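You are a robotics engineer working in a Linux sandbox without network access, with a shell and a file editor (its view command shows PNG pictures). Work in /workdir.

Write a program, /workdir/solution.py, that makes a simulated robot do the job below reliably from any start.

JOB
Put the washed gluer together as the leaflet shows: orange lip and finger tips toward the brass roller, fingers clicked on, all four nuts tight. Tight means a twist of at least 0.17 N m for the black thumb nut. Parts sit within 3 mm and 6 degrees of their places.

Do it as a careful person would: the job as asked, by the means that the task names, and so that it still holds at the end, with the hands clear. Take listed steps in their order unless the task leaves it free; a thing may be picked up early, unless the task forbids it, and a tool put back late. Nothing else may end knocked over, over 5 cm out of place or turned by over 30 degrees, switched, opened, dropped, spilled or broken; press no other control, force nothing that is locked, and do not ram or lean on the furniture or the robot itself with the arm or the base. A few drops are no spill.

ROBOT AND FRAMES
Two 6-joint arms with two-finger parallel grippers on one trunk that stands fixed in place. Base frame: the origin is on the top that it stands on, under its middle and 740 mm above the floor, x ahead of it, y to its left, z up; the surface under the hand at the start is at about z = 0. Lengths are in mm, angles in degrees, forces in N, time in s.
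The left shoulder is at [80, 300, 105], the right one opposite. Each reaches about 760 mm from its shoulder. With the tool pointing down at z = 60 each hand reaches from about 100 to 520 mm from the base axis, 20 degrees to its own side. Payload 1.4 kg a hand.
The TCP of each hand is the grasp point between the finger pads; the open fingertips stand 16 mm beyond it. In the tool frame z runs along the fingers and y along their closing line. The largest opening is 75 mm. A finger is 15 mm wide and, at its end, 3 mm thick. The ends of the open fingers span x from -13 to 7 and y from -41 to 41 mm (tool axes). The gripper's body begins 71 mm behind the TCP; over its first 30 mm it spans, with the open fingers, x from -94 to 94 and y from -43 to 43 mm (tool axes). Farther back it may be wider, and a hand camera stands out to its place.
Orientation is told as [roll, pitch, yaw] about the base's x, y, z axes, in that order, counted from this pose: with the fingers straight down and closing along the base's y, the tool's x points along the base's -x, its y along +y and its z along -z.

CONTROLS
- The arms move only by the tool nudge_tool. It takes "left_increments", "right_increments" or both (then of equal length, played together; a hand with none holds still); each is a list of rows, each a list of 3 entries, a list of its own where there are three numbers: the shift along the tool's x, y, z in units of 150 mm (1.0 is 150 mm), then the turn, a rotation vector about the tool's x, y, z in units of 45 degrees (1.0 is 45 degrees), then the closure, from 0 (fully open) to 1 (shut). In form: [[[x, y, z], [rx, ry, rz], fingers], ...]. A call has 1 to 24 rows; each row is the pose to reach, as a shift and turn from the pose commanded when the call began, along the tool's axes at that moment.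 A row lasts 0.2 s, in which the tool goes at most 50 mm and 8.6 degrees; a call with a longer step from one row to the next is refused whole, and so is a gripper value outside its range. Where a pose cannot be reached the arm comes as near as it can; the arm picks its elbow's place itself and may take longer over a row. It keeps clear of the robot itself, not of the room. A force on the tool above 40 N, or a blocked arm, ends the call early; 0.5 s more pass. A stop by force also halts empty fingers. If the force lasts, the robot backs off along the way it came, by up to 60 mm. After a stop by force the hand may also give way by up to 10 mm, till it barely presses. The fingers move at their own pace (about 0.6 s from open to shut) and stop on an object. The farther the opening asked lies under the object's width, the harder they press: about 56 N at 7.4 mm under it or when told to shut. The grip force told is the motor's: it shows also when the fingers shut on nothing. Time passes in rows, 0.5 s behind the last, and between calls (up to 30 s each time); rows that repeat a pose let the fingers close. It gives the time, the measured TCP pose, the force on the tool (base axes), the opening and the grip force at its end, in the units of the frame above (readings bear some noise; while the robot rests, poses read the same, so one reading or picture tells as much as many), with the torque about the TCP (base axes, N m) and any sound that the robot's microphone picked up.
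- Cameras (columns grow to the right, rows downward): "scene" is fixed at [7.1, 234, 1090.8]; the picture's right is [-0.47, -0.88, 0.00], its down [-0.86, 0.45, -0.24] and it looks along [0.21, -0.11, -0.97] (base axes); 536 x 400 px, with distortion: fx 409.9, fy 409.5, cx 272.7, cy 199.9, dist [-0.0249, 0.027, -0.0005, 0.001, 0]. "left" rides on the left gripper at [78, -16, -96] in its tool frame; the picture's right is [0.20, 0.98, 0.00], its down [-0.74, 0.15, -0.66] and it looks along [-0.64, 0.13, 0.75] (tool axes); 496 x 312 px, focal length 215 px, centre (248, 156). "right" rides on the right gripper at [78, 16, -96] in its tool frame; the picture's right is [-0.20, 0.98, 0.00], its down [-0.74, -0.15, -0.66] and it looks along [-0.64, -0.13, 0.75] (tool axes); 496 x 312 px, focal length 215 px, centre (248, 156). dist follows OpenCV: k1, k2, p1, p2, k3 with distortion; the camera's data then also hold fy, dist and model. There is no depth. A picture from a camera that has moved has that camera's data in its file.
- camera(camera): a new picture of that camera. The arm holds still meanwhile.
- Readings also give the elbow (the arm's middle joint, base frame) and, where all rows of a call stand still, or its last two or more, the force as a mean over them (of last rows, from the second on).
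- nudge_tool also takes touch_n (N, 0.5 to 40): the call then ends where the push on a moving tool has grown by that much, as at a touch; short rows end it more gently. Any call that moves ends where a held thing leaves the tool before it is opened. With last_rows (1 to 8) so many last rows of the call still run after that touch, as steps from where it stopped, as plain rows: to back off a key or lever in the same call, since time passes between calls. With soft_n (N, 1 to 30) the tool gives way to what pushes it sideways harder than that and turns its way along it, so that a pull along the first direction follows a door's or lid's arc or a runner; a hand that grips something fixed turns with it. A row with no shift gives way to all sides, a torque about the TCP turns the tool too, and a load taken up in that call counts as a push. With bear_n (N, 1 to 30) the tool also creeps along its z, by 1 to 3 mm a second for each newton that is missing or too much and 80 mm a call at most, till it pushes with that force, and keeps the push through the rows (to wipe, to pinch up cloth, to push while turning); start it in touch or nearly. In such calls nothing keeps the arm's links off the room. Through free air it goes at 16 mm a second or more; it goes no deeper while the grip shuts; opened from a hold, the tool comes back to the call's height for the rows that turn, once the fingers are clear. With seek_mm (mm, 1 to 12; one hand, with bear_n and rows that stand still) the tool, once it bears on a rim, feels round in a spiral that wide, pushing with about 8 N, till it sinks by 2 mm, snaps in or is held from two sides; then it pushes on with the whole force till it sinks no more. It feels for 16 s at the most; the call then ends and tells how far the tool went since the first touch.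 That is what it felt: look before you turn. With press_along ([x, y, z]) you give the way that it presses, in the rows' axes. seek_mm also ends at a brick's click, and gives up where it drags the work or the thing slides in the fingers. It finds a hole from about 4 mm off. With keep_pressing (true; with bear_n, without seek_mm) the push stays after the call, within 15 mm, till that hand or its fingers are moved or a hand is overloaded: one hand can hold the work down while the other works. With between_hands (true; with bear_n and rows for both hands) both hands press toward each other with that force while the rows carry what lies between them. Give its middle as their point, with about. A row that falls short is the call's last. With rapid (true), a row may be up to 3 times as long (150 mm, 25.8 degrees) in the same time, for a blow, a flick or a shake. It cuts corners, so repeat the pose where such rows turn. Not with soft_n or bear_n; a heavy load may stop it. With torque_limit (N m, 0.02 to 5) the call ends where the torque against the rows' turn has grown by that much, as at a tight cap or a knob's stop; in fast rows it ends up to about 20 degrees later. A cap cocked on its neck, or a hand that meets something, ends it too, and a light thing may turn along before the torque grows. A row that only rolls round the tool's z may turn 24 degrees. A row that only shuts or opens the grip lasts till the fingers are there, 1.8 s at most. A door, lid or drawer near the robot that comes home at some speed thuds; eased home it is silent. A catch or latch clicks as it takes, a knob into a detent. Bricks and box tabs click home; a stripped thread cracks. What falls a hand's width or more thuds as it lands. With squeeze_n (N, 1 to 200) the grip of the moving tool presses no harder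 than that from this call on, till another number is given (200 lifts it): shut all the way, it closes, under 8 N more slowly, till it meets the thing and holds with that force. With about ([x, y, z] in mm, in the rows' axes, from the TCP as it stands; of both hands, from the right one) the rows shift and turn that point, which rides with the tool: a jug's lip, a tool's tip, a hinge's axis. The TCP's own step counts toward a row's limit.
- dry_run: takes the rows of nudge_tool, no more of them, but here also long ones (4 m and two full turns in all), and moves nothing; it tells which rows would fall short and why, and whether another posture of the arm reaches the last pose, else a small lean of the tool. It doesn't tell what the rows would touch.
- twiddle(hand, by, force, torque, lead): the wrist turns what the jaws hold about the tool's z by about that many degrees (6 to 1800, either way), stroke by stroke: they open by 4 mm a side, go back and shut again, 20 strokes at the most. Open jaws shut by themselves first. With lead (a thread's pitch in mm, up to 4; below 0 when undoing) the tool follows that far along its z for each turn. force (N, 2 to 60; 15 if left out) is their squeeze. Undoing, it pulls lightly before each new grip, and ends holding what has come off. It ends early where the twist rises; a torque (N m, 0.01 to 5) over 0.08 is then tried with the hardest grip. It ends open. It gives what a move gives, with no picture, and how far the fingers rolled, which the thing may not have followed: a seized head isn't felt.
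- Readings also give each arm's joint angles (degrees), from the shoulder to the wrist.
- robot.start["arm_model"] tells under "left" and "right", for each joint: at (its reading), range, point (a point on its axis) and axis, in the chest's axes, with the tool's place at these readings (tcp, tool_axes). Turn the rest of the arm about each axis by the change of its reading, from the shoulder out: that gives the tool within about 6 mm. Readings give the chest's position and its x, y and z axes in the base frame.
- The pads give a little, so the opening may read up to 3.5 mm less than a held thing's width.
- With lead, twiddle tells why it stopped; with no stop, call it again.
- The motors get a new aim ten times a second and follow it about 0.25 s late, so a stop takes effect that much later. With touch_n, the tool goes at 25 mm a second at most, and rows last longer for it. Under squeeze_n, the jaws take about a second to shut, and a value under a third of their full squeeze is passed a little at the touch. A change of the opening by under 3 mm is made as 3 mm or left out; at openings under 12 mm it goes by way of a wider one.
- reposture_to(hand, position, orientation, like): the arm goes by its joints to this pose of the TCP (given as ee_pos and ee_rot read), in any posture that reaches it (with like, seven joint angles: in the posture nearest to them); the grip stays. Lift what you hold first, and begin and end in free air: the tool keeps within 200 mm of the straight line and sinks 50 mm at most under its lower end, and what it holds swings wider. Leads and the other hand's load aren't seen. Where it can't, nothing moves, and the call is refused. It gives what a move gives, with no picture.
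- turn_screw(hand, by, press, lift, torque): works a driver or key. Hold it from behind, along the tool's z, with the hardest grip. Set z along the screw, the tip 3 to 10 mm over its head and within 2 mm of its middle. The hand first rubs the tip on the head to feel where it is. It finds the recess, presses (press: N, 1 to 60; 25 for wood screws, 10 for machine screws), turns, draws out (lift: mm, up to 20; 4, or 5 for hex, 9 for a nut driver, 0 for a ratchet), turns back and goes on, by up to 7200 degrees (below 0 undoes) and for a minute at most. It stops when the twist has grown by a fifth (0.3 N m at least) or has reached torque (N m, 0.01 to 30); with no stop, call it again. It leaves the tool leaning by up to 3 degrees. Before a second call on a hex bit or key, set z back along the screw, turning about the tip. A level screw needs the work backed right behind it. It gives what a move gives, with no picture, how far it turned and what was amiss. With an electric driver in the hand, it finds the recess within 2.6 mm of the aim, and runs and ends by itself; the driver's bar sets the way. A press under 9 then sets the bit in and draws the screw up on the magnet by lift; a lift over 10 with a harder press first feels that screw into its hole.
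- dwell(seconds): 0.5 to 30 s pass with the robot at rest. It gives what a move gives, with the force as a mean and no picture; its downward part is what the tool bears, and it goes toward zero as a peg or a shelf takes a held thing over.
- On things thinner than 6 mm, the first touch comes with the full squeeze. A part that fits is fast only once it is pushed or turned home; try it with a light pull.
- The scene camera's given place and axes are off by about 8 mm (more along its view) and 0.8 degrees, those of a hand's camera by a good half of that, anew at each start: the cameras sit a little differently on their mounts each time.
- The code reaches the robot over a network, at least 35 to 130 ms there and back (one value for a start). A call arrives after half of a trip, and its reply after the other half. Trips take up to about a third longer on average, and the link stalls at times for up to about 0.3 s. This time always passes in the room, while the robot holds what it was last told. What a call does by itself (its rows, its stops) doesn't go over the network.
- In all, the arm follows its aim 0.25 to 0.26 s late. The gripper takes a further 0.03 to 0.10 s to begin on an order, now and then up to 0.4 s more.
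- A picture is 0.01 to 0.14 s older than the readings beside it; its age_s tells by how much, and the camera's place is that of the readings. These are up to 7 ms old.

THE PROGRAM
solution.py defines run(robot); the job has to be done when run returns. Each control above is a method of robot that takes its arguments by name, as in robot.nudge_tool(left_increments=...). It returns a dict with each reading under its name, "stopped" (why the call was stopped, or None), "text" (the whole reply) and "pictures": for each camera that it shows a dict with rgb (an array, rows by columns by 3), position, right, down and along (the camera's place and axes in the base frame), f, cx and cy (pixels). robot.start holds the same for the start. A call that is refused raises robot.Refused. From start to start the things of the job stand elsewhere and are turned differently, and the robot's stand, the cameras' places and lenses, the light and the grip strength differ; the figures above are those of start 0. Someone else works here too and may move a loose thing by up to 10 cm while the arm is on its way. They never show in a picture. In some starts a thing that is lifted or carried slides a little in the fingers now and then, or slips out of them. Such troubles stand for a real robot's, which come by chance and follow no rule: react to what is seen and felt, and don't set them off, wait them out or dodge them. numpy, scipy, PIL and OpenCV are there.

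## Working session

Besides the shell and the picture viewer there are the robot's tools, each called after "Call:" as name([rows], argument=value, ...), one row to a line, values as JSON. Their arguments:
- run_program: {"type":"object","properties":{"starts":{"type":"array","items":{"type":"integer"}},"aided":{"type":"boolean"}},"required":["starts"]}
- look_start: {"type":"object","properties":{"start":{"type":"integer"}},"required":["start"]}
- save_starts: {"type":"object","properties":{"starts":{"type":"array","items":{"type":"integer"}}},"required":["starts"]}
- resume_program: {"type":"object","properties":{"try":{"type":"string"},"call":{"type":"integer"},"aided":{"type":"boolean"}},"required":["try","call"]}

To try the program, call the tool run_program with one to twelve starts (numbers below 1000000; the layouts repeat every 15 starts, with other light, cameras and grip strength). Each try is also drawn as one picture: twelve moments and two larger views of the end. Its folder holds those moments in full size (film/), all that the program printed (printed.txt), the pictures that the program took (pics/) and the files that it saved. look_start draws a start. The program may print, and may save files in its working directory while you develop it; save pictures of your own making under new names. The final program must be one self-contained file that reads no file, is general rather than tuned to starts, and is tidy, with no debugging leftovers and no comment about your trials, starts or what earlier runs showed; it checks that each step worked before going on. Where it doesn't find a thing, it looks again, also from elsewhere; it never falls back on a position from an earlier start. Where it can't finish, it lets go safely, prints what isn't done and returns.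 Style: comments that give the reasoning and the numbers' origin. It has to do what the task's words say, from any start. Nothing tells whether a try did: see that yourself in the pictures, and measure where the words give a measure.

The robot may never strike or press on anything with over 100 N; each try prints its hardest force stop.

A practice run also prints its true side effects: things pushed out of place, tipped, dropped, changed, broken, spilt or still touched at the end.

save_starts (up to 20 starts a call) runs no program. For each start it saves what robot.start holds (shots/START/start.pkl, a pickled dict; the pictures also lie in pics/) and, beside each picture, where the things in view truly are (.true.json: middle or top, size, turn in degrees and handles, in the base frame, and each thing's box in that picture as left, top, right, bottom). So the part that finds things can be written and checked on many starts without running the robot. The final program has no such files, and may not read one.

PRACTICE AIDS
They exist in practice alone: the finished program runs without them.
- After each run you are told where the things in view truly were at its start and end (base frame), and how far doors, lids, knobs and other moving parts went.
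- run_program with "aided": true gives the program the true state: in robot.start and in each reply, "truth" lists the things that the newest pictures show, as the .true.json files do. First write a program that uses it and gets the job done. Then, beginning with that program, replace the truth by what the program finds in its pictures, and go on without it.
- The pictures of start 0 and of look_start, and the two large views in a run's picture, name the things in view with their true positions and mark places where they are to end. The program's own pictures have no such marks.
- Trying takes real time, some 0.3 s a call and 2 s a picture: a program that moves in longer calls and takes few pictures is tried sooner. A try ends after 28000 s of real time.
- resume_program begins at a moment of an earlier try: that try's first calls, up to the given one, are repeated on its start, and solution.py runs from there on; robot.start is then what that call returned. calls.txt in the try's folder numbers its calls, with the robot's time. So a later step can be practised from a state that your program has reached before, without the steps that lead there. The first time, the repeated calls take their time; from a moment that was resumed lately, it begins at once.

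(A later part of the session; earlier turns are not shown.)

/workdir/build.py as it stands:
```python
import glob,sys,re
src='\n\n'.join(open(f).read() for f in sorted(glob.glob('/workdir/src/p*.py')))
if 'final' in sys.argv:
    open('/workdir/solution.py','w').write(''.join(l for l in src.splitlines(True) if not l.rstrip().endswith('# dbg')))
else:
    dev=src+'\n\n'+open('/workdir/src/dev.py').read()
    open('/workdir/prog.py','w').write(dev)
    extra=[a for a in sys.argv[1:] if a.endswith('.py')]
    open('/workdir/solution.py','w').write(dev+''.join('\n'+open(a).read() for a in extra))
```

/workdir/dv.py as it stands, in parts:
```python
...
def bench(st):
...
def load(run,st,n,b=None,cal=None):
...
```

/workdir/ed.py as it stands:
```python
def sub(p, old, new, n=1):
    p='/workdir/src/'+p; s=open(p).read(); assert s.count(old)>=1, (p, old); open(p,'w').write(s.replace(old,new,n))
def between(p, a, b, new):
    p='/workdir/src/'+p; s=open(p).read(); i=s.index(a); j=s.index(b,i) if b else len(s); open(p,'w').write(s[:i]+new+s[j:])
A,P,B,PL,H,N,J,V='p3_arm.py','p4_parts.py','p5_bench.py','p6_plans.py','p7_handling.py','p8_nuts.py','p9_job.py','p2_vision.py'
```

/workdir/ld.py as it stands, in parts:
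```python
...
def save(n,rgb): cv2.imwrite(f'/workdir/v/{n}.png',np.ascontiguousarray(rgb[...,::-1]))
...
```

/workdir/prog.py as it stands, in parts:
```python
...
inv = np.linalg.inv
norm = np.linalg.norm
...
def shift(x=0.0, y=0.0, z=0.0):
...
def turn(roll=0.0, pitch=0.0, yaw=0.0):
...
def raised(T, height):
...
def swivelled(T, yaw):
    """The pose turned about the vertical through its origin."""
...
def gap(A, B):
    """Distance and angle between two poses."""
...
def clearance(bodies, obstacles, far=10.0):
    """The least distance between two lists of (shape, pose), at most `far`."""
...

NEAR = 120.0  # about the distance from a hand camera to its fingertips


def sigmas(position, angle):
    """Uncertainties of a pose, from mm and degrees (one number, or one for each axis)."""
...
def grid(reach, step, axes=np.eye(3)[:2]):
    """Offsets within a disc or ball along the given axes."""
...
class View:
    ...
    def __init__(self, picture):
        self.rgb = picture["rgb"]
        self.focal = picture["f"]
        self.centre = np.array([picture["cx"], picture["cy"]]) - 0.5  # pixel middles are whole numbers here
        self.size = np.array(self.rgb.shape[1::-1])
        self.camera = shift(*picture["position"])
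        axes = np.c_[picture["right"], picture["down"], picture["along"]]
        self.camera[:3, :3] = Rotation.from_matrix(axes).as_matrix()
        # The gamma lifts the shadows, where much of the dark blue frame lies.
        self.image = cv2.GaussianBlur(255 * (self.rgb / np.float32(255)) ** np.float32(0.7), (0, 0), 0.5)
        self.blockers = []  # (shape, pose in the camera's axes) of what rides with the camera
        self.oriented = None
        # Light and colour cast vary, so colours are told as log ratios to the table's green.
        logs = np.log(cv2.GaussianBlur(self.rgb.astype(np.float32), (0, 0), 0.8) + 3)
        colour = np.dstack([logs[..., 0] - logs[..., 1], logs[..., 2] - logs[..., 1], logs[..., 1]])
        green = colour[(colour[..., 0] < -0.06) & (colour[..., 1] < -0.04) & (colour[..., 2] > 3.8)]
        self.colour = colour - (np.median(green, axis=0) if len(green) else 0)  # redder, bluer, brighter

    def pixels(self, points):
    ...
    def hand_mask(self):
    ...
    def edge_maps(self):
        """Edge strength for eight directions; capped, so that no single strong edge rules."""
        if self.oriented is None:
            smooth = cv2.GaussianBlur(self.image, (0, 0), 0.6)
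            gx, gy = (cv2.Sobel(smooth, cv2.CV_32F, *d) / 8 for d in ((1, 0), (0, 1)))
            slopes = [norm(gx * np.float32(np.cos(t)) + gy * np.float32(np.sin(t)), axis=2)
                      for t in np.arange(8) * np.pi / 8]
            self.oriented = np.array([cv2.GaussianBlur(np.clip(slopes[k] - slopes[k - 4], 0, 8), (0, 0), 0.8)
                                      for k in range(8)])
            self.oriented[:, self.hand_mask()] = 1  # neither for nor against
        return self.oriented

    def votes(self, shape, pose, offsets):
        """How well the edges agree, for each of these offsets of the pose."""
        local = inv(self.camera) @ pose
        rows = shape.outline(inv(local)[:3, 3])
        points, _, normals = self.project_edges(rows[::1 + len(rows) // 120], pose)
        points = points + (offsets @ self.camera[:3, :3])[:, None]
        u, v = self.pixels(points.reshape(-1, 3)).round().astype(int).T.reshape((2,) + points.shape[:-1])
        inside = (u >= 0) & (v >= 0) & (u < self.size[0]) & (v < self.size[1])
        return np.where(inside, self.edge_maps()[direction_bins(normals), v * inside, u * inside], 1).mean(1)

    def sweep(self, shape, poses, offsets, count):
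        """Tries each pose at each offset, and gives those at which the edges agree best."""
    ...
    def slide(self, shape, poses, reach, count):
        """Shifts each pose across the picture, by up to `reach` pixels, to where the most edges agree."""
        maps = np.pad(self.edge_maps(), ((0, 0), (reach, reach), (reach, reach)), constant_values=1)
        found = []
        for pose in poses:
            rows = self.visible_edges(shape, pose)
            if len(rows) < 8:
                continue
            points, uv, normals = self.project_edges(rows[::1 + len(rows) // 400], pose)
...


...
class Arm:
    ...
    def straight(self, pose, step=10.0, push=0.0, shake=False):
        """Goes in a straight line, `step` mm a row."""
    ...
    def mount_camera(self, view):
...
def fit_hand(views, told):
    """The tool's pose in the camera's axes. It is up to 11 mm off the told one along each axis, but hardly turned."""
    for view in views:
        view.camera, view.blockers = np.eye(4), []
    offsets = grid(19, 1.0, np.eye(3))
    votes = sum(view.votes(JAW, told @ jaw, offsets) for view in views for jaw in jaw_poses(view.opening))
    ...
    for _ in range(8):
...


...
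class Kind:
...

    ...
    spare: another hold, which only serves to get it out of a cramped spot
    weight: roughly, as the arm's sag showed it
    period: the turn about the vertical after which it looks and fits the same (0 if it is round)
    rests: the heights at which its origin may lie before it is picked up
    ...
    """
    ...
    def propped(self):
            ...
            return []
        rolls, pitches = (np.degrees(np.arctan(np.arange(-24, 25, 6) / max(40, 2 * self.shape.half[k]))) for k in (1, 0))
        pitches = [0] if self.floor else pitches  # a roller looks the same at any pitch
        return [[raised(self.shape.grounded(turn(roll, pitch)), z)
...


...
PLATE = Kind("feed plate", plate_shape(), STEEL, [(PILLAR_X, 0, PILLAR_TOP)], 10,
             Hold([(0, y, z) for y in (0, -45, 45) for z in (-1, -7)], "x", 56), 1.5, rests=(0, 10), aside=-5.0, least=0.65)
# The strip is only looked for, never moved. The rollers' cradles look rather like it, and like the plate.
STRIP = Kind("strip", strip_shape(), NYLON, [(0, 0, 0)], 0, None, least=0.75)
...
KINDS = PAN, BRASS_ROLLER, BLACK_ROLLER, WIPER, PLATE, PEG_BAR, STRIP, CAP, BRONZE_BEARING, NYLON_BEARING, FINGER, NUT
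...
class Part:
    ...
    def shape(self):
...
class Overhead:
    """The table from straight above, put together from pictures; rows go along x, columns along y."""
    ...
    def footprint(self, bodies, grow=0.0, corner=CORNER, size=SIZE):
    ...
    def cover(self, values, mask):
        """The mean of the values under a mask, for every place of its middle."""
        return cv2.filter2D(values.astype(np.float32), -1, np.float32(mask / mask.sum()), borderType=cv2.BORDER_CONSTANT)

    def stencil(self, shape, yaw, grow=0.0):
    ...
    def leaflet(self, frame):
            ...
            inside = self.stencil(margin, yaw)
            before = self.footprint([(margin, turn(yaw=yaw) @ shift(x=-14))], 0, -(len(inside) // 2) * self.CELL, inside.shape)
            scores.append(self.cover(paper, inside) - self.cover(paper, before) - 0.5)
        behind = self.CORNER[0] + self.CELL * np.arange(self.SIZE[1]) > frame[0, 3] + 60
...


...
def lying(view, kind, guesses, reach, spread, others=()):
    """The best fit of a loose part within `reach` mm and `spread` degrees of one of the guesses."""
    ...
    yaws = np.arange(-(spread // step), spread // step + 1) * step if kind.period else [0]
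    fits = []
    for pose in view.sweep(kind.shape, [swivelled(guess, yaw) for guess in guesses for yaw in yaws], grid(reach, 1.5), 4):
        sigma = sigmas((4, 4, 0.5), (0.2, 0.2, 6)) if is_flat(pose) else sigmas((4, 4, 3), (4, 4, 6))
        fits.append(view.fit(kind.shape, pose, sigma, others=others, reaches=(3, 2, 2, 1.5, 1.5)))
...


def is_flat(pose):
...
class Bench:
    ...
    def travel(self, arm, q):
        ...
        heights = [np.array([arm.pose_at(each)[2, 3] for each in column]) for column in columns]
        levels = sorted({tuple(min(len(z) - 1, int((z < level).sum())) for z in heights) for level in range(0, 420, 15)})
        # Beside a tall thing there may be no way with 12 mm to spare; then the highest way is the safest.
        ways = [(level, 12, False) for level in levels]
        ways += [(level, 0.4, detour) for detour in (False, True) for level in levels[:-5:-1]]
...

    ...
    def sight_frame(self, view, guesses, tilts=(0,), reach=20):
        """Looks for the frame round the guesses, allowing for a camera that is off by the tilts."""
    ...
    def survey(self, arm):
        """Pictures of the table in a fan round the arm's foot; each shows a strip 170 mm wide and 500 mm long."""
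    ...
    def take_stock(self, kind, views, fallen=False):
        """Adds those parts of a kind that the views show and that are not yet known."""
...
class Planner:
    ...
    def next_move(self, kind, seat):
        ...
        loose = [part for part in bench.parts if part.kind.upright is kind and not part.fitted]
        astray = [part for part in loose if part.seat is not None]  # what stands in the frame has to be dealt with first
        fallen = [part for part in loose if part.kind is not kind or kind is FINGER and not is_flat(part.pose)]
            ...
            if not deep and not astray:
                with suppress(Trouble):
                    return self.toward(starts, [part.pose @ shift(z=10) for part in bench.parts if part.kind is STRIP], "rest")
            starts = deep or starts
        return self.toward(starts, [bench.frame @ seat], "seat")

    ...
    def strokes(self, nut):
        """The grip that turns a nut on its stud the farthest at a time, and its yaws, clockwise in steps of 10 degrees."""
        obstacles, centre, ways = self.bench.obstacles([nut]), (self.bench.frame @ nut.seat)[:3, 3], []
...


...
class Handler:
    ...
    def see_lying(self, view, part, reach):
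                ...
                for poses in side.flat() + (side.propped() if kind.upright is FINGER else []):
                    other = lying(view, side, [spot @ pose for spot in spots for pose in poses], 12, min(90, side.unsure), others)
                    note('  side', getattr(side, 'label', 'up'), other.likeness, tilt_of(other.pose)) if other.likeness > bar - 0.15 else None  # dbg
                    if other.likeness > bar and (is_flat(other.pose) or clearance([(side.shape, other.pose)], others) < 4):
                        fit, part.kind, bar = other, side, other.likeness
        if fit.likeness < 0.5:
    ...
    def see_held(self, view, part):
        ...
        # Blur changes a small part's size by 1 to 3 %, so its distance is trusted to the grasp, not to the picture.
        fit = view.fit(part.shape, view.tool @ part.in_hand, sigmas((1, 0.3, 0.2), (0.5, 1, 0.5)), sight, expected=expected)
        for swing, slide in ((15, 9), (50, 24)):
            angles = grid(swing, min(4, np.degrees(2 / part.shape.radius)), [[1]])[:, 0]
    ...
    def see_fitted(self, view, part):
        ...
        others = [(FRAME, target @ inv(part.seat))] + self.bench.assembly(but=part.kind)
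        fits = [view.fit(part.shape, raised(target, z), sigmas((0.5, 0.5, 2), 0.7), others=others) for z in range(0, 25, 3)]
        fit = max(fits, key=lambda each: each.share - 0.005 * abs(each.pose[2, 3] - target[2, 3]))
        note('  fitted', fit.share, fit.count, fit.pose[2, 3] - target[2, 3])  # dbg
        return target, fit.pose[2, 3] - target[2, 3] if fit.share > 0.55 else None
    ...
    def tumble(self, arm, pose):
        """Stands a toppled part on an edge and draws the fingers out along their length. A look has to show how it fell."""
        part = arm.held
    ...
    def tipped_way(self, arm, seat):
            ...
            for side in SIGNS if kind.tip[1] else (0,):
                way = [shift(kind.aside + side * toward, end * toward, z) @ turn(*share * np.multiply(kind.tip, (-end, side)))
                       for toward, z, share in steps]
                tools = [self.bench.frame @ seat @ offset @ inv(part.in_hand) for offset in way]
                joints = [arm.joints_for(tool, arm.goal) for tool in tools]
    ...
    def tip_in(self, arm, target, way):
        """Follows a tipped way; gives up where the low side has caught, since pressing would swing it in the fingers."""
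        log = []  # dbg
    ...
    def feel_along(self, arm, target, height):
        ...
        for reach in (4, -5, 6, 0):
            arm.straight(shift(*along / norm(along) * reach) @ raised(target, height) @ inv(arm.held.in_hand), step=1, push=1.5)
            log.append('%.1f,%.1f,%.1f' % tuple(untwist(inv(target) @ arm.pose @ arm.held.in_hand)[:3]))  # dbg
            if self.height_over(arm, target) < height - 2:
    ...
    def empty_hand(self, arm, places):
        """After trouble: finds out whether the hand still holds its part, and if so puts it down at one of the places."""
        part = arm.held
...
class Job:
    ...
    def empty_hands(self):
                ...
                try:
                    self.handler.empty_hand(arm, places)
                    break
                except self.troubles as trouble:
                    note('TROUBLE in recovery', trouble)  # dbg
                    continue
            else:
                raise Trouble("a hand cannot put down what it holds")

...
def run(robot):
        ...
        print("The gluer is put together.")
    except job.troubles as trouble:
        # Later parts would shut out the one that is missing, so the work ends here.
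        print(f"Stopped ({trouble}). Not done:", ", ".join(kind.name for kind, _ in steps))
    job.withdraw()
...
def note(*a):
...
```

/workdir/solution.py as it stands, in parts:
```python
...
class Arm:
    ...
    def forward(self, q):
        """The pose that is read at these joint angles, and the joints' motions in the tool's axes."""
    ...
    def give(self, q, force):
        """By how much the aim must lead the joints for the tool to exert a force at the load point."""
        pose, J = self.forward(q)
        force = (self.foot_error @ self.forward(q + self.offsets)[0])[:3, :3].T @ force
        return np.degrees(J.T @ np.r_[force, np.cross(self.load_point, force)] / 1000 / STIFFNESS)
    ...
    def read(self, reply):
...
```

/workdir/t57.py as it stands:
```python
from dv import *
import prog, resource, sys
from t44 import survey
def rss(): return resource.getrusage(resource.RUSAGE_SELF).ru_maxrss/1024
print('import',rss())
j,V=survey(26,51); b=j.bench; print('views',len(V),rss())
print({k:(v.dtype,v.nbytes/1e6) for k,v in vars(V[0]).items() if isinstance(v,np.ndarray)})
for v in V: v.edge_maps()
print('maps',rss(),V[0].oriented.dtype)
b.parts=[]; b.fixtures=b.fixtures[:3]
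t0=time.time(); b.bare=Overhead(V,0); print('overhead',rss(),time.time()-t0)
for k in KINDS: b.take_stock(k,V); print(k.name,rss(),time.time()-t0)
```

```bash
cd /workdir && python3 - <<'E'
from ed import *
# memory
sub(V,'''NEAR = 120.0  # about the distance from a hand camera to its fingertips
''','''NEAR = 120.0  # about the distance from a hand camera to its fingertips
NEUTRAL = 30  # the vote of an edge sample that cannot be seen; one on a clear edge gives 8 times that, a byte's worth
''')
sub(V,'''        self.colour = colour - (np.median(green, axis=0) if len(green) else 0)  # redder, bluer, brighter
''','''        table = np.median(green, axis=0) if len(green) else 0
        self.colour = (colour - table).astype(np.float16)  # redder, bluer, brighter
''')
between(V,'            self.oriented = np.array([cv2.Gauss','        return self.oriented','''            maps = [cv2.GaussianBlur(np.clip(slopes[k] - slopes[k - 4], 0, 8), (0, 0), 0.8) for k in range(8)]
            self.oriented = np.round(NEUTRAL * np.array(maps)).astype(np.uint8)
            self.oriented[:, self.hand_mask()] = NEUTRAL
''')
sub(V,'v * inside, u * inside], 1).mean(1)','v * inside, u * inside], NEUTRAL).mean(1)')
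sub(V,'(reach, reach)), constant_values=1)','(reach, reach)), constant_values=NEUTRAL).astype(np.float32)')
sub(V,'''        maps = np.pad(self.edge_maps(), ((0, 0), (reach, reach), (reach, reach)), constant_values=NEUTRAL).astype(np.float32)
''','''        maps = np.pad(np.float32(self.edge_maps()), ((0, 0), (reach, reach), (reach, reach)), constant_values=NEUTRAL)
''')
sub(B,'''        for view in views:
            view.arm.mount_camera(view)
''','''        self.sightings.clear()
        for view in views:
            view.arm.mount_camera(view)
''')
# long lines
sub(P,'''        rolls, pitches = (np.degrees(np.arctan(np.arange(-24, 25, 6) / max(40, 2 * self.shape.half[k]))) for k in (1, 0))
''','''        rises = np.arange(-24, 25, 6)
        rolls, pitches = (np.degrees(np.arctan(rises / max(40, 2 * self.shape.half[k]))) for k in (1, 0))
''')
sub(P,'''"x", 56), 1.5, rests=(0, 10), aside=-5.0, least=0.65)''','''"x", 56), 1.5, rests=(0, 10),
             aside=-5.0, least=0.65)''')
sub(P,'''        return cv2.filter2D(values.astype(np.float32), -1, np.float32(mask / mask.sum()), borderType=cv2.BORDER_CONSTANT)
''','''        return cv2.filter2D(np.float32(values), -1, np.float32(mask / mask.sum()), borderType=cv2.BORDER_CONSTANT)
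''')
sub(P,'''            before = self.footprint([(margin, turn(yaw=yaw) @ shift(x=-14))], 0, -(len(inside) // 2) * self.CELL, inside.shape)
''','''            corner = -(len(inside) // 2) * self.CELL
            before = self.footprint([(margin, turn(yaw=yaw) @ shift(x=-14))], 0, corner, inside.shape)
''')
sub(P,'''    fits = []
    for pose in view.sweep(kind.shape, [swivelled(guess, yaw) for guess in guesses for yaw in yaws], grid(reach, 1.5), 4):
''','''    poses, fits = [swivelled(guess, yaw) for guess in guesses for yaw in yaws], []
    for pose in view.sweep(kind.shape, poses, grid(reach, 1.5), count=4):
''')
sub(P,"    weight: roughly, as the arm's sag showed it\n","    weight: a first guess from its size and material, which the arm's sag refines\n")
sub(B,'''        levels = sorted({tuple(min(len(z) - 1, int((z < level).sum())) for z in heights) for level in range(0, 420, 15)})
''','''        levels = sorted({tuple(min(len(z) - 1, int((z < level).sum())) for z in heights)
                         for level in range(0, 420, 15)})
''')
sub(PL,"  # what stands in the frame has to be dealt with first","  # what stands in the frame comes first")
sub(PL,'''                with suppress(Trouble):
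                    return self.toward(starts, [part.pose @ shift(z=10) for part in bench.parts if part.kind is STRIP], "rest")
''','''                on_strip = [part.pose @ shift(z=10) for part in bench.parts if part.kind is STRIP]
                with suppress(Trouble):
                    return self.toward(starts, on_strip, "rest")
''')
sub(PL,'"""The grip that turns a nut on its stud the farthest at a time, and its yaws, clockwise in steps of 10 degrees."""','"""The grip that turns a nut the farthest at a time, and its yaws, clockwise in steps of 10 degrees."""')
sub(H,'''                    other = lying(view, side, [spot @ pose for spot in spots for pose in poses], 12, min(90, side.unsure), others)
''','''                    guesses = [spot @ pose for spot in spots for pose in poses]
                    other = lying(view, side, guesses, 12, min(90, side.unsure), others)
''')
sub(H,'''                    if other.likeness > bar and (is_flat(other.pose) or clearance([(side.shape, other.pose)], others) < 4):
''','''                    stable = is_flat(other.pose) or clearance([(side.shape, other.pose)], others) < 4
                    if stable and other.likeness > bar:
''')
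sub(H,'''        fit = view.fit(part.shape, view.tool @ part.in_hand, sigmas((1, 0.3, 0.2), (0.5, 1, 0.5)), sight, expected=expected)
''','''        sigma = sigmas((1, 0.3, 0.2), (0.5, 1, 0.5))
        fit = view.fit(part.shape, view.tool @ part.in_hand, sigma, sight, expected=expected)
''')
sub(H,'''        fits = [view.fit(part.shape, raised(target, z), sigmas((0.5, 0.5, 2), 0.7), others=others) for z in range(0, 25, 3)]
''','''        fits = [view.fit(part.shape, raised(target, z), sigmas((0.5, 0.5, 2), 0.7), others=others)
                for z in range(0, 25, 3)]
''')
sub(H,'"""Stands a toppled part on an edge and draws the fingers out along their length. A look has to show how it fell."""','"""Stands a toppled part on an edge and draws the fingers out lengthwise. A look has to show how it fell."""')
sub(H,'''                way = [shift(kind.aside + side * toward, end * toward, z) @ turn(*share * np.multiply(kind.tip, (-end, side)))
                       for toward, z, share in steps]
''','''                tip = np.multiply(kind.tip, (-end, side))
                way = [shift(kind.aside + side * toward, end * toward, z) @ turn(*share * tip)
                       for toward, z, share in steps]
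''')
sub(H,'"""Follows a tipped way; gives up where the low side has caught, since pressing would swing it in the fingers."""','"""Follows a tipped way; gives up where the low side catches, since pressing would swing it in the fingers."""')
sub(H,'''            arm.straight(shift(*along / norm(along) * reach) @ raised(target, height) @ inv(arm.held.in_hand), step=1, push=1.5)
''','''            pose = shift(*along / norm(along) * reach) @ raised(target, height)
            arm.straight(pose @ inv(arm.held.in_hand), step=1, push=1.5)
''')
sub(H,'"""After trouble: finds out whether the hand still holds its part, and if so puts it down at one of the places."""','"""After trouble: finds out whether the hand still holds its part, and if so puts it down at the next place."""')
sub(J,'''                try:
                    self.handler.empty_hand(arm, places)
                    break
                except self.troubles as trouble:
                    note('TROUBLE in recovery', trouble)  # dbg
                    continue
''','''                note('TROUBLE in recovery', arm.stop) if _ else None  # dbg
                with suppress(*self.troubles):
                    self.handler.empty_hand(arm, places)
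                    break
''')
sub(J,'''    except job.troubles as trouble:
        # Later parts would shut out the one that is missing, so the work ends here.
''','''    except Exception as trouble:  # whatever has gone wrong, the hands have to let go and withdraw
        note('CRASH', __import__('traceback').format_exc()) if not isinstance(trouble, job.troubles) else None  # dbg
        # Later parts would shut out the one that is missing, so the work ends here.
''')
E
python3 build.py final; awk 'length>120 {print FILENAME": "FNR": "$0}' solution.py; python3 build.py
export OMP_NUM_THREADS=1 OPENBLAS_NUM_THREADS=1; python3 t57.py | tail -4; python3 - <<'E'
from dv import *
import prog
from t44 import survey
out=pickle.load(open('t57.pkl','rb'))
for st in (51,53,57):
    j,V=survey(26,st); b=j.bench; b.parts=[]; b.fixtures=b.fixtures[:3]; b.bare=Overhead(V,0)
    for k in KINDS: b.take_stock(k,V)
    print(st,len(b.parts),len(out[st]),[(p.kind.name,)+tuple(np.round(g,1)) for p in b.parts for g in [min(gap(p.pose,q) for n,q in out[st] if n==p.kind.name)] if max(g)>0.3])
    # frame sightings
    S=[]
    for v in V[:12]:
        ok=b.sight_frame(v,[b.frame]); S.append(ok)
    print(S)
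E
```

```text
bronze bearing 356.015625 14.501949787139893
nylon bearing 356.015625 16.030148029327393
brass finger 356.015625 17.978764533996582
thumb nut 356.015625 18.771414279937744
51 20 20 []
[True, True, True, True, True, True, True, True, True, False, True, True]
53 20 20 []
[True, True, True, True, True, True, True, True, False, False, True, True]
57 20 20 []
[True, True, True, True, True, True, True, True, True, False, True, True]
```

```bash
cd /workdir && python3 - <<'E'
from ed import *
sub(P,"    weight: a first guess from its size and material, which the arm's sag refines\n","    weight: roughly, measured by the arm's sag under it\n")
E
python3 build.py final; cat > lint.py <<'E'
import ast,collections,builtins
src=open('solution.py').read(); t=ast.parse(src)
loads=collections.Counter(n.id for n in ast.walk(t) if isinstance(n,ast.Name) and isinstance(n.ctx,ast.Load))
attrs=collections.Counter(n.attr for n in ast.walk(t) if isinstance(n,ast.Attribute) and isinstance(n.ctx,ast.Load))
stores={n.id for n in ast.walk(t) if isinstance(n,ast.Name) and isinstance(n.ctx,ast.Store)}
defs={n.name for n in ast.walk(t) if isinstance(n,(ast.FunctionDef,ast.ClassDef))}
args={a.arg for n in ast.walk(t) if isinstance(n,ast.arguments) for a in n.args+n.kwonlyargs+([n.vararg] if n.vararg else [])+([n.kwarg] if n.kwarg else [])}
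imps={(a.asname or a.name) for n in ast.walk(t) if isinstance(n,(ast.Import,ast.ImportFrom)) for a in n.names}
exc={n.name for n in ast.walk(t) if isinstance(n,ast.ExceptHandler)}
print('undefined',[n for n in loads if n not in stores|defs|args|imps|exc and not hasattr(builtins,n)])
print('unused defs',[d for d in defs|imps if not loads[d] and not attrs[d]])
print('unused attrs',{n.attr for n in ast.walk(t) if isinstance(n,ast.Attribute) and isinstance(n.ctx,ast.Store) and not attrs[n.attr]})
for f in ast.walk(t):
    if isinstance(f,ast.FunctionDef):
        L={n.id for n in ast.walk(f) if isinstance(n,ast.Name) and isinstance(n.ctx,ast.Load)}
        S={n.id for n in ast.walk(f) if isinstance(n,ast.Name) and isinstance(n.ctx,ast.Store)}|{a.arg for a in f.args.args}|{n.name for n in ast.walk(f) if isinstance(n,ast.ExceptHandler) and n.name}
        u=S-L-{'_','self'}
        if u: print('unused local',f.name,u)
        G={n.id for n in t.body if False}
top={n.id for s in t.body if isinstance(s,(ast.Assign,ast.For)) for n in ast.walk(s) if isinstance(n,ast.Name) and isinstance(n.ctx,ast.Store)}
print('unused globals',[n for n in top if not loads[n]])
for f in ast.walk(t):
    if isinstance(f,ast.FunctionDef) and any(f in getattr(p,'body',[]) for p in [t]+[c for c in t.body if isinstance(c,ast.ClassDef)]):
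        L={n.id for n in ast.walk(f) if isinstance(n,ast.Name) and isinstance(n.ctx,ast.Load)}
        S={n.id for n in ast.walk(f) if isinstance(n,ast.Name) and isinstance(n.ctx,ast.Store)}|{a.arg for n in ast.walk(f) if isinstance(n,ast.arguments) for a in n.args+([n.kwarg] if n.kwarg else [])+([n.vararg] if n.vararg else [])}|{n.name for n in ast.walk(f) if isinstance(n,(ast.ExceptHandler,ast.FunctionDef))}
        u=[n for n in L-S-top-imps-{d.name for d in t.body if isinstance(d,(ast.FunctionDef,ast.ClassDef))} if not hasattr(builtins,n)]
        if u: print('unbound',f.name,u)
E
python3 lint.py; python3 -c "import solution" && echo ok; tail -45 solution.py
```

```text
undefined []
unused defs ['__init__', 'run']
unused attrs set()
unused local give {'pose'}
unused globals []
unbound footprint ['SIZE', 'CORNER']
ok
        troubles = 0
        for _ in range(MOVES):
            part = self.part_in(seat)
            try:
                if troubles > 1:  # perhaps the frame has been shifted
                    troubles = 0
                    self.check_frame()
                if part is None:
                    self.move(kind, seat)
                elif kind is NUT and not part.tight:
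                    grip, yaws = self.planner.strokes(part)
                    self.arm = grip.arm
                    part.refused.add(grip.key)  # another try gets another grip
                    NutTurner(self.handler, part, grip, yaws).tighten()
                else:
                    return
            except self.troubles as trouble:
                reason, troubles = str(trouble), troubles + 1
                self.empty_hands()
        raise Trouble(f"{kind.name}: {reason}")

    def withdraw(self):
        for arm in self.bench.arms:
            try:
                if arm.held:
                    self.handler.set_down_here(arm)
                self.bench.park(arm)
            except self.troubles:
                with suppress(*self.troubles):
                    arm.rise(60)


def run(robot):
    job = Job(robot)
    steps = [(kind, seat) for kind in ORDER for seat in kind.seats]
    try:
        job.bench.begin()
        while steps:
            job.fill(*steps[0])
            steps.pop(0)
        print("The gluer is put together.")
    except Exception as trouble:  # whatever has gone wrong, the hands have to let go and withdraw
        # Later parts would shut out the one that is missing, so the work ends here.
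        print(f"Stopped ({trouble}). Not done:", ", ".join(kind.name for kind, _ in steps))
    job.withdraw()
```

```bash
cd /workdir && python3 - <<'E'
from ed import *
sub(A,'''        pose, J = self.forward(q)
        force = ''','''        J = self.forward(q)[1]
        force = ''')
E
python3 build.py && python3 build.py final && python3 lint.py && rm -rf src_v6 && cp -r src src_v6 && cp solution.py final_v6.py
```

```text
undefined []
unused defs ['run', '__init__']
unused attrs set()
unused globals []
unbound footprint ['CORNER', 'SIZE']
```

Call:
run_program(starts=[70,71,73,74,75,76])

```text
start 70: the program ran to its end; ended at 3003 s after 1707 calls; force stops 0; side effects: none; picture: runs/027_start70/film.png
truly, at the start (base frame, mm): bronze bearing middle [142.0, 409.0, 15.0], turned -100.0 degrees; nylon bearing middle [329.0, -345.0, 16.0], turned -114.0 degrees; red cheek cap middle [291.0, 498.0, 5.0], turned -104.0 degrees; bronze bearing middle [244.0, 450.0, 15.0], turned -87.0 degrees; nylon bearing middle [470.0, -350.0, 16.0], turned -91.0 degrees; red cheek cap middle [197.0, -346.0, 5.0], turned -83.0 degrees; steel glue pan middle [202.0, 298.0, 12.0], turned -84.0 degrees; brass glue roller middle [324.0, 315.0, 25.0], turned -90.0 degrees; black rubber roller middle [396.0, 315.0, 25.0], turned -90.0 degrees; orange wiper bar middle [312.0, -184.0, 8.0], turned -88.0 degrees; peg bar middle [379.0, -208.0, 11.0], turned -91.0 degrees; steel feed plate middle [233.0, -197.0, 17.0], turned -88.0 degrees; black thumb nut middle [192.0, 171.0, 7.0], turned -78.0 degrees; black thumb nut middle [179.0, 104.0, 7.0], turned -74.0 degrees; black thumb nut middle [170.0, 34.0, 7.0], turned -70.0 degrees; black thumb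 nut middle [217.0, -59.0, 7.0], turned -103.0 degrees
truly, at the end (base frame, mm): bronze bearing middle [355.0, -30.0, 41.0], turned -90.0 degrees; red cheek cap middle [354.0, 150.0, 95.0], turned -90.0 degrees; nylon bearing middle [355.0, -30.0, 72.0], turned -90.0 degrees; red cheek cap middle [354.0, -31.0, 95.0], turned -90.0 degrees; steel glue pan middle [355.0, 61.0, 26.0], turned 90.0 degrees; brass glue roller middle [354.0, 59.0, 46.0], turned -90.0 degrees; black rubber roller middle [354.0, 60.0, 80.0], turned 90.0 degrees; orange wiper bar middle [315.0, 61.0, 49.0], turned -90.0 degrees; peg bar middle [405.0, 60.0, 52.0], turned -90.0 degrees; steel feed plate middle [289.0, 59.0, 70.0], turned -90.0 degrees; black thumb nut middle [327.0, -30.0, 106.0], turned -132.0 degrees; black thumb nut middle [327.0, 150.0, 106.0], turned -45.0 degrees; black thumb nut middle [383.0, 150.0, 106.0], turned -36.0 degrees; black thumb nut middle [383.0, -30.0, 106.0], turned -160.0 degrees; brass stripper finger middle [393.0, 15.0, 64.0], turned -89.0 degrees; brass stripper finger middle [393.0, 104.0, 64.0], turned -90.0 degrees
The gluer is put together.

start 71: the program ran to its end; ended at 2630 s after 1519 calls; force stops 0; side effects: none; picture: runs/027_start71/film.png
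truly, at the start (base frame, mm): bronze bearing middle [250.0, 400.0, 15.0], turned -116.0 degrees; nylon bearing middle [319.0, -331.0, 16.0], turned -89.0 degrees; red cheek cap middle [286.0, 482.0, 5.0], turned -64.0 degrees; bronze bearing middle [143.0, 456.0, 15.0], turned -111.0 degrees; nylon bearing middle [460.0, -340.0, 16.0], turned -76.0 degrees; red cheek cap middle [335.0, -380.0, 5.0], turned -109.0 degrees; steel glue pan middle [205.0, 289.0, 12.0], turned -95.0 degrees; brass glue roller middle [324.0, 315.0, 25.0], turned -90.0 degrees; black rubber roller middle [396.0, 315.0, 25.0], turned -90.0 degrees; orange wiper bar middle [317.0, -206.0, 8.0], turned -91.0 degrees; peg bar middle [369.0, -189.0, 11.0], turned -85.0 degrees; steel feed plate middle [227.0, -191.0, 17.0], turned -96.0 degrees; black thumb nut middle [225.0, 179.0, 7.0], turned -108.0 degrees; black thumb nut middle [170.0, 107.0, 7.0], turned -70.0 degrees; black thumb nut middle [196.0, 45.0, 7.0], turned -93.0 degrees; black thumb nut middle [198.0, -6.0, 7.0], turned -91.0 degrees
truly, at the end (base frame, mm): bronze bearing middle [355.0, 150.0, 41.0], turned -90.0 degrees; nylon bearing middle [355.0, 150.0, 72.0], turned 90.0 degrees; red cheek cap middle [354.0, 150.0, 95.0], turned -90.0 degrees; bronze bearing middle [355.0, -30.0, 41.0], turned 90.0 degrees; nylon bearing middle [355.0, -30.0, 72.0], turned -90.0 degrees; red cheek cap middle [354.0, -31.0, 95.0], turned -90.0 degrees; steel glue pan middle [355.0, 61.0, 26.0], turned 90.0 degrees; brass glue roller middle [355.0, 60.0, 46.0], turned 90.0 degrees; black rubber roller middle [354.0, 60.0, 80.0], turned 90.0 degrees; orange wiper bar middle [315.0, 60.0, 49.0], turned -90.0 degrees; peg bar middle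 [405.0, 61.0, 52.0], turned -90.0 degrees; steel feed plate middle [289.0, 60.0, 70.0], turned -90.0 degrees; black thumb nut middle [327.0, 150.0, 106.0], turned -31.0 degrees; black thumb nut middle [327.0, -30.0, 106.0], turned -177.0 degrees; black thumb nut middle [383.0, 150.0, 106.0], turned -63.0 degrees; black thumb nut middle [383.0, -30.0, 106.0], turned -153.0 degrees
The gluer is put together.

start 73: the program ran to its end; ended at 3170 s after 1856 calls; force stops 0; side effects: none; picture: runs/027_start73/film.png
truly, at the start (base frame, mm): bronze bearing middle [166.0, 401.0, 15.0], turned -105.0 degrees; nylon bearing middle [293.0, -378.0, 16.0], turned -65.0 degrees; red cheek cap middle [192.0, 479.0, 5.0], turned -122.0 degrees; bronze bearing middle [364.0, 505.0, 15.0], turned -79.0 degrees; nylon bearing middle [490.0, -349.0, 16.0], turned -101.0 degrees; red cheek cap middle [176.0, -310.0, 5.0], turned -99.0 degrees; steel glue pan middle [202.0, 286.0, 12.0], turned -75.0 degrees; brass glue roller middle [324.0, 315.0, 25.0], turned -90.0 degrees; black rubber roller middle [396.0, 315.0, 25.0], turned -90.0 degrees; orange wiper bar middle [303.0, -193.0, 8.0], turned -88.0 degrees; peg bar middle [357.0, -208.0, 11.0], turned -86.0 degrees; steel feed plate middle [143.0, -102.0, 7.0], turned -84.0 degrees; black thumb nut middle [165.0, 162.0, 7.0], turned -113.0 degrees; black thumb nut middle [194.0, 101.0, 7.0], turned -76.0 degrees; black thumb nut middle [185.0, 29.0, 7.0], turned -108.0 degrees; black thumb nut middle [219.0, -24.0, 7.0], turned -89.0 degrees
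truly, at the end (base frame, mm): bronze bearing middle [355.0, -30.0, 41.0], turned -90.0 degrees; nylon bearing middle [355.0, 150.0, 72.0], turned 90.0 degrees; red cheek cap middle [354.0, 150.0, 95.0], turned -90.0 degrees; bronze bearing middle [355.0, 150.0, 41.0], turned -90.0 degrees; nylon bearing middle [355.0, -30.0, 72.0], turned -90.0 degrees; red cheek cap middle [355.0, -31.0, 95.0], turned -90.0 degrees; steel glue pan middle [355.0, 61.0, 26.0], turned 90.0 degrees; brass glue roller middle [354.0, 60.0, 46.0], turned -90.0 degrees; black rubber roller middle [354.0, 60.0, 80.0], turned 90.0 degrees; orange wiper bar middle [315.0, 61.0, 49.0], turned -90.0 degrees; peg bar middle [405.0, 60.0, 52.0], turned -90.0 degrees; steel feed plate middle [289.0, 60.0, 70.0], turned -90.0 degrees; black thumb nut middle [327.0, -30.0, 106.0], turned -170.0 degrees; black thumb nut middle [383.0, 150.0, 106.0], turned -41.0 degrees; black thumb nut middle [327.0, 150.0, 106.0], turned -79.0 degrees; black thumb nut middle [383.0, -30.0, 106.0], turned -147.0 degrees
The gluer is put together.

start 74: the program ran to its end; ended at 2443 s after 1418 calls; force stops 0; side effects: none; picture: runs/027_start74/film.png
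truly, at the start (base frame, mm): bronze bearing middle [254.0, 411.0, 15.0], turned -53.0 degrees; nylon bearing middle [340.0, -308.0, 16.0], turned -79.0 degrees; red cheek cap middle [304.0, 474.0, 5.0], turned -118.0 degrees; bronze bearing middle [212.0, 477.0, 15.0], turned -105.0 degrees; nylon bearing middle [475.0, -258.0, 16.0], turned -122.0 degrees; red cheek cap middle [165.0, -313.0, 5.0], turned -63.0 degrees; steel glue pan middle [176.0, 290.0, 12.0], turned -102.0 degrees; brass glue roller middle [324.0, 315.0, 25.0], turned -90.0 degrees; black rubber roller middle [396.0, 315.0, 25.0], turned -90.0 degrees; orange wiper bar middle [296.0, -173.0, 8.0], turned -102.0 degrees; peg bar middle [370.0, -175.0, 11.0], turned -87.0 degrees; steel feed plate middle [145.0, -164.0, 7.0], turned -72.0 degrees; black thumb nut middle [150.0, 89.0, 7.0], turned -104.0 degrees; black thumb nut middle [197.0, 119.0, 7.0], turned -96.0 degrees; black thumb nut middle [210.0, 19.0, 7.0], turned -117.0 degrees; black thumb nut middle [180.0, -32.0, 7.0], turned -69.0 degrees
truly, at the end (base frame, mm): bronze bearing middle [355.0, -30.0, 41.0], turned -90.0 degrees; nylon bearing middle [355.0, 150.0, 72.0], turned 90.0 degrees; red cheek cap middle [354.0, 150.0, 95.0], turned -90.0 degrees; bronze bearing middle [355.0, 150.0, 41.0], turned -90.0 degrees; nylon bearing middle [355.0, -30.0, 72.0], turned -90.0 degrees; red cheek cap middle [354.0, -31.0, 95.0], turned -90.0 degrees; steel glue pan middle [355.0, 61.0, 26.0], turned 90.0 degrees; brass glue roller middle [354.0, 60.0, 46.0], turned 90.0 degrees; black rubber roller middle [354.0, 60.0, 80.0], turned 90.0 degrees; orange wiper bar middle [315.0, 60.0, 49.0], turned -90.0 degrees; peg bar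 middle [405.0, 59.0, 52.0], turned -90.0 degrees; steel feed plate middle [289.0, 60.0, 70.0], turned -90.0 degrees; black thumb nut middle [383.0, 150.0, 106.0], turned -71.0 degrees; black thumb nut middle [327.0, 150.0, 106.0], turned -65.0 degrees; black thumb nut middle [327.0, -30.0, 106.0], turned -173.0 degrees; black thumb nut middle [383.0, -30.0, 106.0], turned -122.0 degrees
The gluer is put together.

start 75: the program ran to its end; ended at 2495 s after 1461 calls; force stops 0; side effects: none; picture: runs/027_start75/film.png
truly, at the start (base frame, mm): bronze bearing middle [223.0, 408.0, 15.0], turned -103.0 degrees; nylon bearing middle [336.0, -325.0, 16.0], turned -104.0 degrees; red cheek cap middle [367.0, 482.0, 5.0], turned -88.0 degrees; bronze bearing middle [199.0, 487.0, 15.0], turned -83.0 degrees; nylon bearing middle [526.0, -299.0, 16.0], turned -58.0 degrees; red cheek cap middle [270.0, -393.0, 5.0], turned -69.0 degrees; steel glue pan middle [192.0, 301.0, 12.0], turned -95.0 degrees; brass glue roller middle [324.0, 315.0, 25.0], turned -90.0 degrees; black rubber roller middle [396.0, 315.0, 25.0], turned -90.0 degrees; orange wiper bar middle [311.0, -193.0, 8.0], turned -90.0 degrees; peg bar middle [363.0, -190.0, 11.0], turned -90.0 degrees; steel feed plate middle [227.0, -197.0, 17.0], turned -98.0 degrees; black thumb nut middle [143.0, 44.0, 7.0], turned -118.0 degrees; black thumb nut middle [211.0, 172.0, 7.0], turned -89.0 degrees; black thumb nut middle [189.0, 125.0, 7.0], turned -77.0 degrees; black thumb nut middle [180.0, -55.0, 7.0], turned -85.0 degrees
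truly, at the end (base frame, mm): bronze bearing middle [355.0, -30.0, 41.0], turned 90.0 degrees; red cheek cap middle [355.0, 150.0, 95.0], turned -90.0 degrees; nylon bearing middle [355.0, -30.0, 72.0], turned -90.0 degrees; red cheek cap middle [354.0, -29.0, 95.0], turned -90.0 degrees; steel glue pan middle [355.0, 61.0, 26.0], turned 90.0 degrees; brass glue roller middle [355.0, 60.0, 46.0], turned 90.0 degrees; black rubber roller middle [355.0, 59.0, 80.0], turned 90.0 degrees; orange wiper bar middle [315.0, 61.0, 49.0], turned -90.0 degrees; peg bar middle [405.0, 60.0, 52.0], turned -90.0 degrees; steel feed plate middle [289.0, 60.0, 70.0], turned -90.0 degrees; black thumb nut middle [383.0, 150.0, 106.0], turned -43.0 degrees; black thumb nut middle [327.0, -30.0, 106.0], turned -100.0 degrees; black thumb nut middle [327.0, 150.0, 106.0], turned -49.0 degrees; black thumb nut middle [383.0, -30.0, 106.0], turned -149.0 degrees; brass stripper finger middle [393.0, 104.0, 64.0], turned -90.0 degrees; brass stripper finger middle [393.0, 16.0, 64.0], turned -90.0 degrees
The gluer is put together.

start 76: the program ran to its end; ended at 2999 s after 1789 calls; force stops 0; side effects: none; picture: runs/027_start76/film.png
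truly, at the start (base frame, mm): bronze bearing middle [200.0, 411.0, 15.0], turned -117.0 degrees; nylon bearing middle [318.0, -342.0, 16.0], turned -95.0 degrees; red cheek cap middle [347.0, 453.0, 5.0], turned -110.0 degrees; bronze bearing middle [139.0, 417.0, 15.0], turned -73.0 degrees; nylon bearing middle [523.0, -315.0, 16.0], turned -73.0 degrees; red cheek cap middle [232.0, -384.0, 5.0], turned -106.0 degrees; steel glue pan middle [188.0, 280.0, 12.0], turned -78.0 degrees; brass glue roller middle [324.0, 315.0, 25.0], turned -90.0 degrees; black rubber roller middle [396.0, 315.0, 25.0], turned -90.0 degrees; orange wiper bar middle [310.0, -196.0, 8.0], turned -93.0 degrees; peg bar middle [368.0, -177.0, 11.0], turned -89.0 degrees; steel feed plate middle [222.0, -171.0, 17.0], turned -88.0 degrees; black thumb nut middle [164.0, 76.0, 7.0], turned -91.0 degrees; black thumb nut middle [208.0, 72.0, 7.0], turned -100.0 degrees; black thumb nut middle [172.0, 15.0, 7.0], turned -82.0 degrees; black thumb nut middle [223.0, -13.0, 7.0], turned -84.0 degrees
truly, at the end (base frame, mm): bronze bearing middle [355.0, 150.0, 41.0], turned -90.0 degrees; nylon bearing middle [355.0, 150.0, 72.0], turned 90.0 degrees; red cheek cap middle [354.0, 151.0, 95.0], turned -90.0 degrees; bronze bearing middle [355.0, -30.0, 41.0], turned -90.0 degrees; nylon bearing middle [355.0, -30.0, 72.0], turned -90.0 degrees; red cheek cap middle [354.0, -31.0, 95.0], turned -90.0 degrees; steel glue pan middle [355.0, 61.0, 26.0], turned 90.0 degrees; brass glue roller middle [354.0, 60.0, 46.0], turned -90.0 degrees; black rubber roller middle [354.0, 59.0, 80.0], turned 90.0 degrees; orange wiper bar middle [316.0, 60.0, 49.0], turned -90.0 degrees; peg bar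 middle [405.0, 60.0, 52.0], turned -90.0 degrees; steel feed plate middle [289.0, 60.0, 70.0], turned -90.0 degrees; black thumb nut middle [383.0, 150.0, 106.0], turned -80.0 degrees; black thumb nut middle [327.0, 150.0, 106.0], turned -70.0 degrees; black thumb nut middle [383.0, -30.0, 106.0], turned -139.0 degrees; black thumb nut middle [327.0, -30.0, 106.0], turned 172.0 degrees
The gluer is put together.
```

```bash
cd /workdir; ls runs/027_start70 runs/027_start70/film; head -5 runs/027_start70/calls.txt | cut -c1-300; for s in 70 71 73 74 75 76; do echo $s; grep -i -E "left the tool|thud|snap|click|stopped|crack" runs/027_start$s/calls.txt | cut -c1-220 | head; done
```

```text
runs/027_start70:
calls.txt
film
film.png
pics
printed.txt
solution.py

runs/027_start70/film:
00_0s.png
01_58s.png
02_165s.png
03_282s.png
04_435s.png
05_667s.png
06_1017s.png
07_1256s.png
08_1547s.png
09_1917s.png
10_2615s.png
11_3003s.png
1 1.4 s nudge_tool
2 2.2 s reposture_to
3 3.6 s nudge_tool
4 4.5 s reposture_to
5 4.9 s dry_run
70
71
73
74
75
76
```

View /workdir/runs/027_start73/film.png

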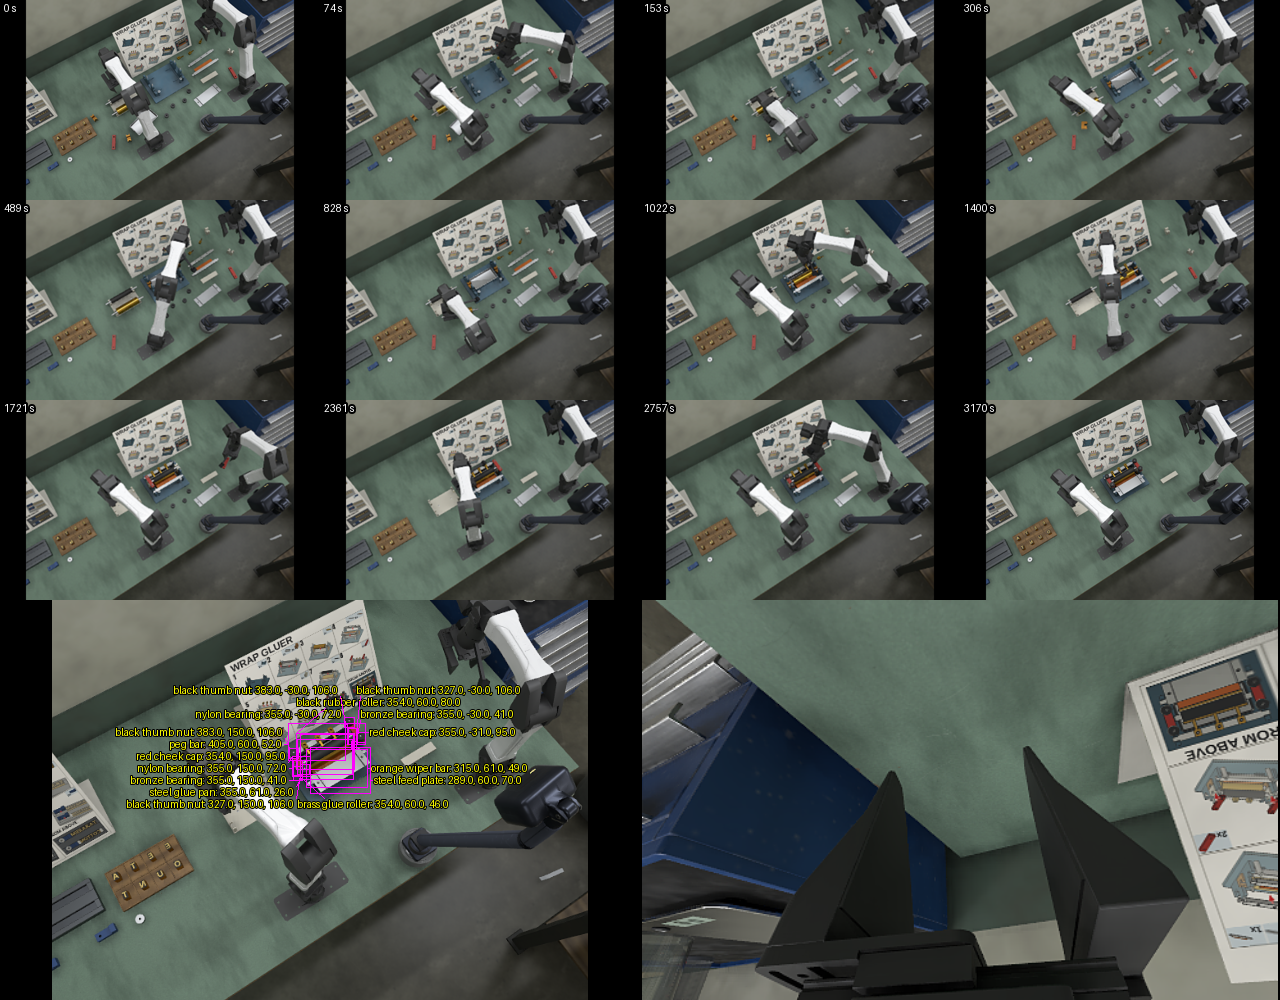

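```bash
cd /workdir && ls runs/027_start70/pics | tail -4; cat > endpics.py <<'E'
"""last hand picture that shows most of the three finger seats from behind, for each start"""
import sys,glob,json,cv2,numpy as np
from ld import grid as tiles, save
run=int(sys.argv[1]); T=[]
for st in sys.argv[2:]:
    d=f'runs/{run:03d}_start{st}'; im=cv2.imread(sorted(glob.glob(d+'/film/*.png'))[-1])[...,::-1]
    b=cv2.GaussianBlur(im.astype(float),(0,0),1); m=((b[...,0]>1.6*b[...,1])&(b[...,0]>70)&(b[...,0]>1.8*b[...,2]))
    m[:,:150]=0; m[:,400:]=0; m[260:]=0
    y,x=np.argwhere(m).mean(0).astype(int); c=im[max(0,y-45):y+45,x-55:x+55]
    c=cv2.resize(c,(550,450),interpolation=cv2.INTER_CUBIC); c=np.ascontiguousarray((255*(c/255.)**.7).astype(np.uint8)); cv2.putText(c,st,(5,25),0,.8,(255,255,0),2); T.append(c)
save('a',tiles(T,3))
E
python3 endpics.py 27 70 71 73 74 75 76
```

```text
988_right.json
988_right.png
996_right.json
996_right.png
```

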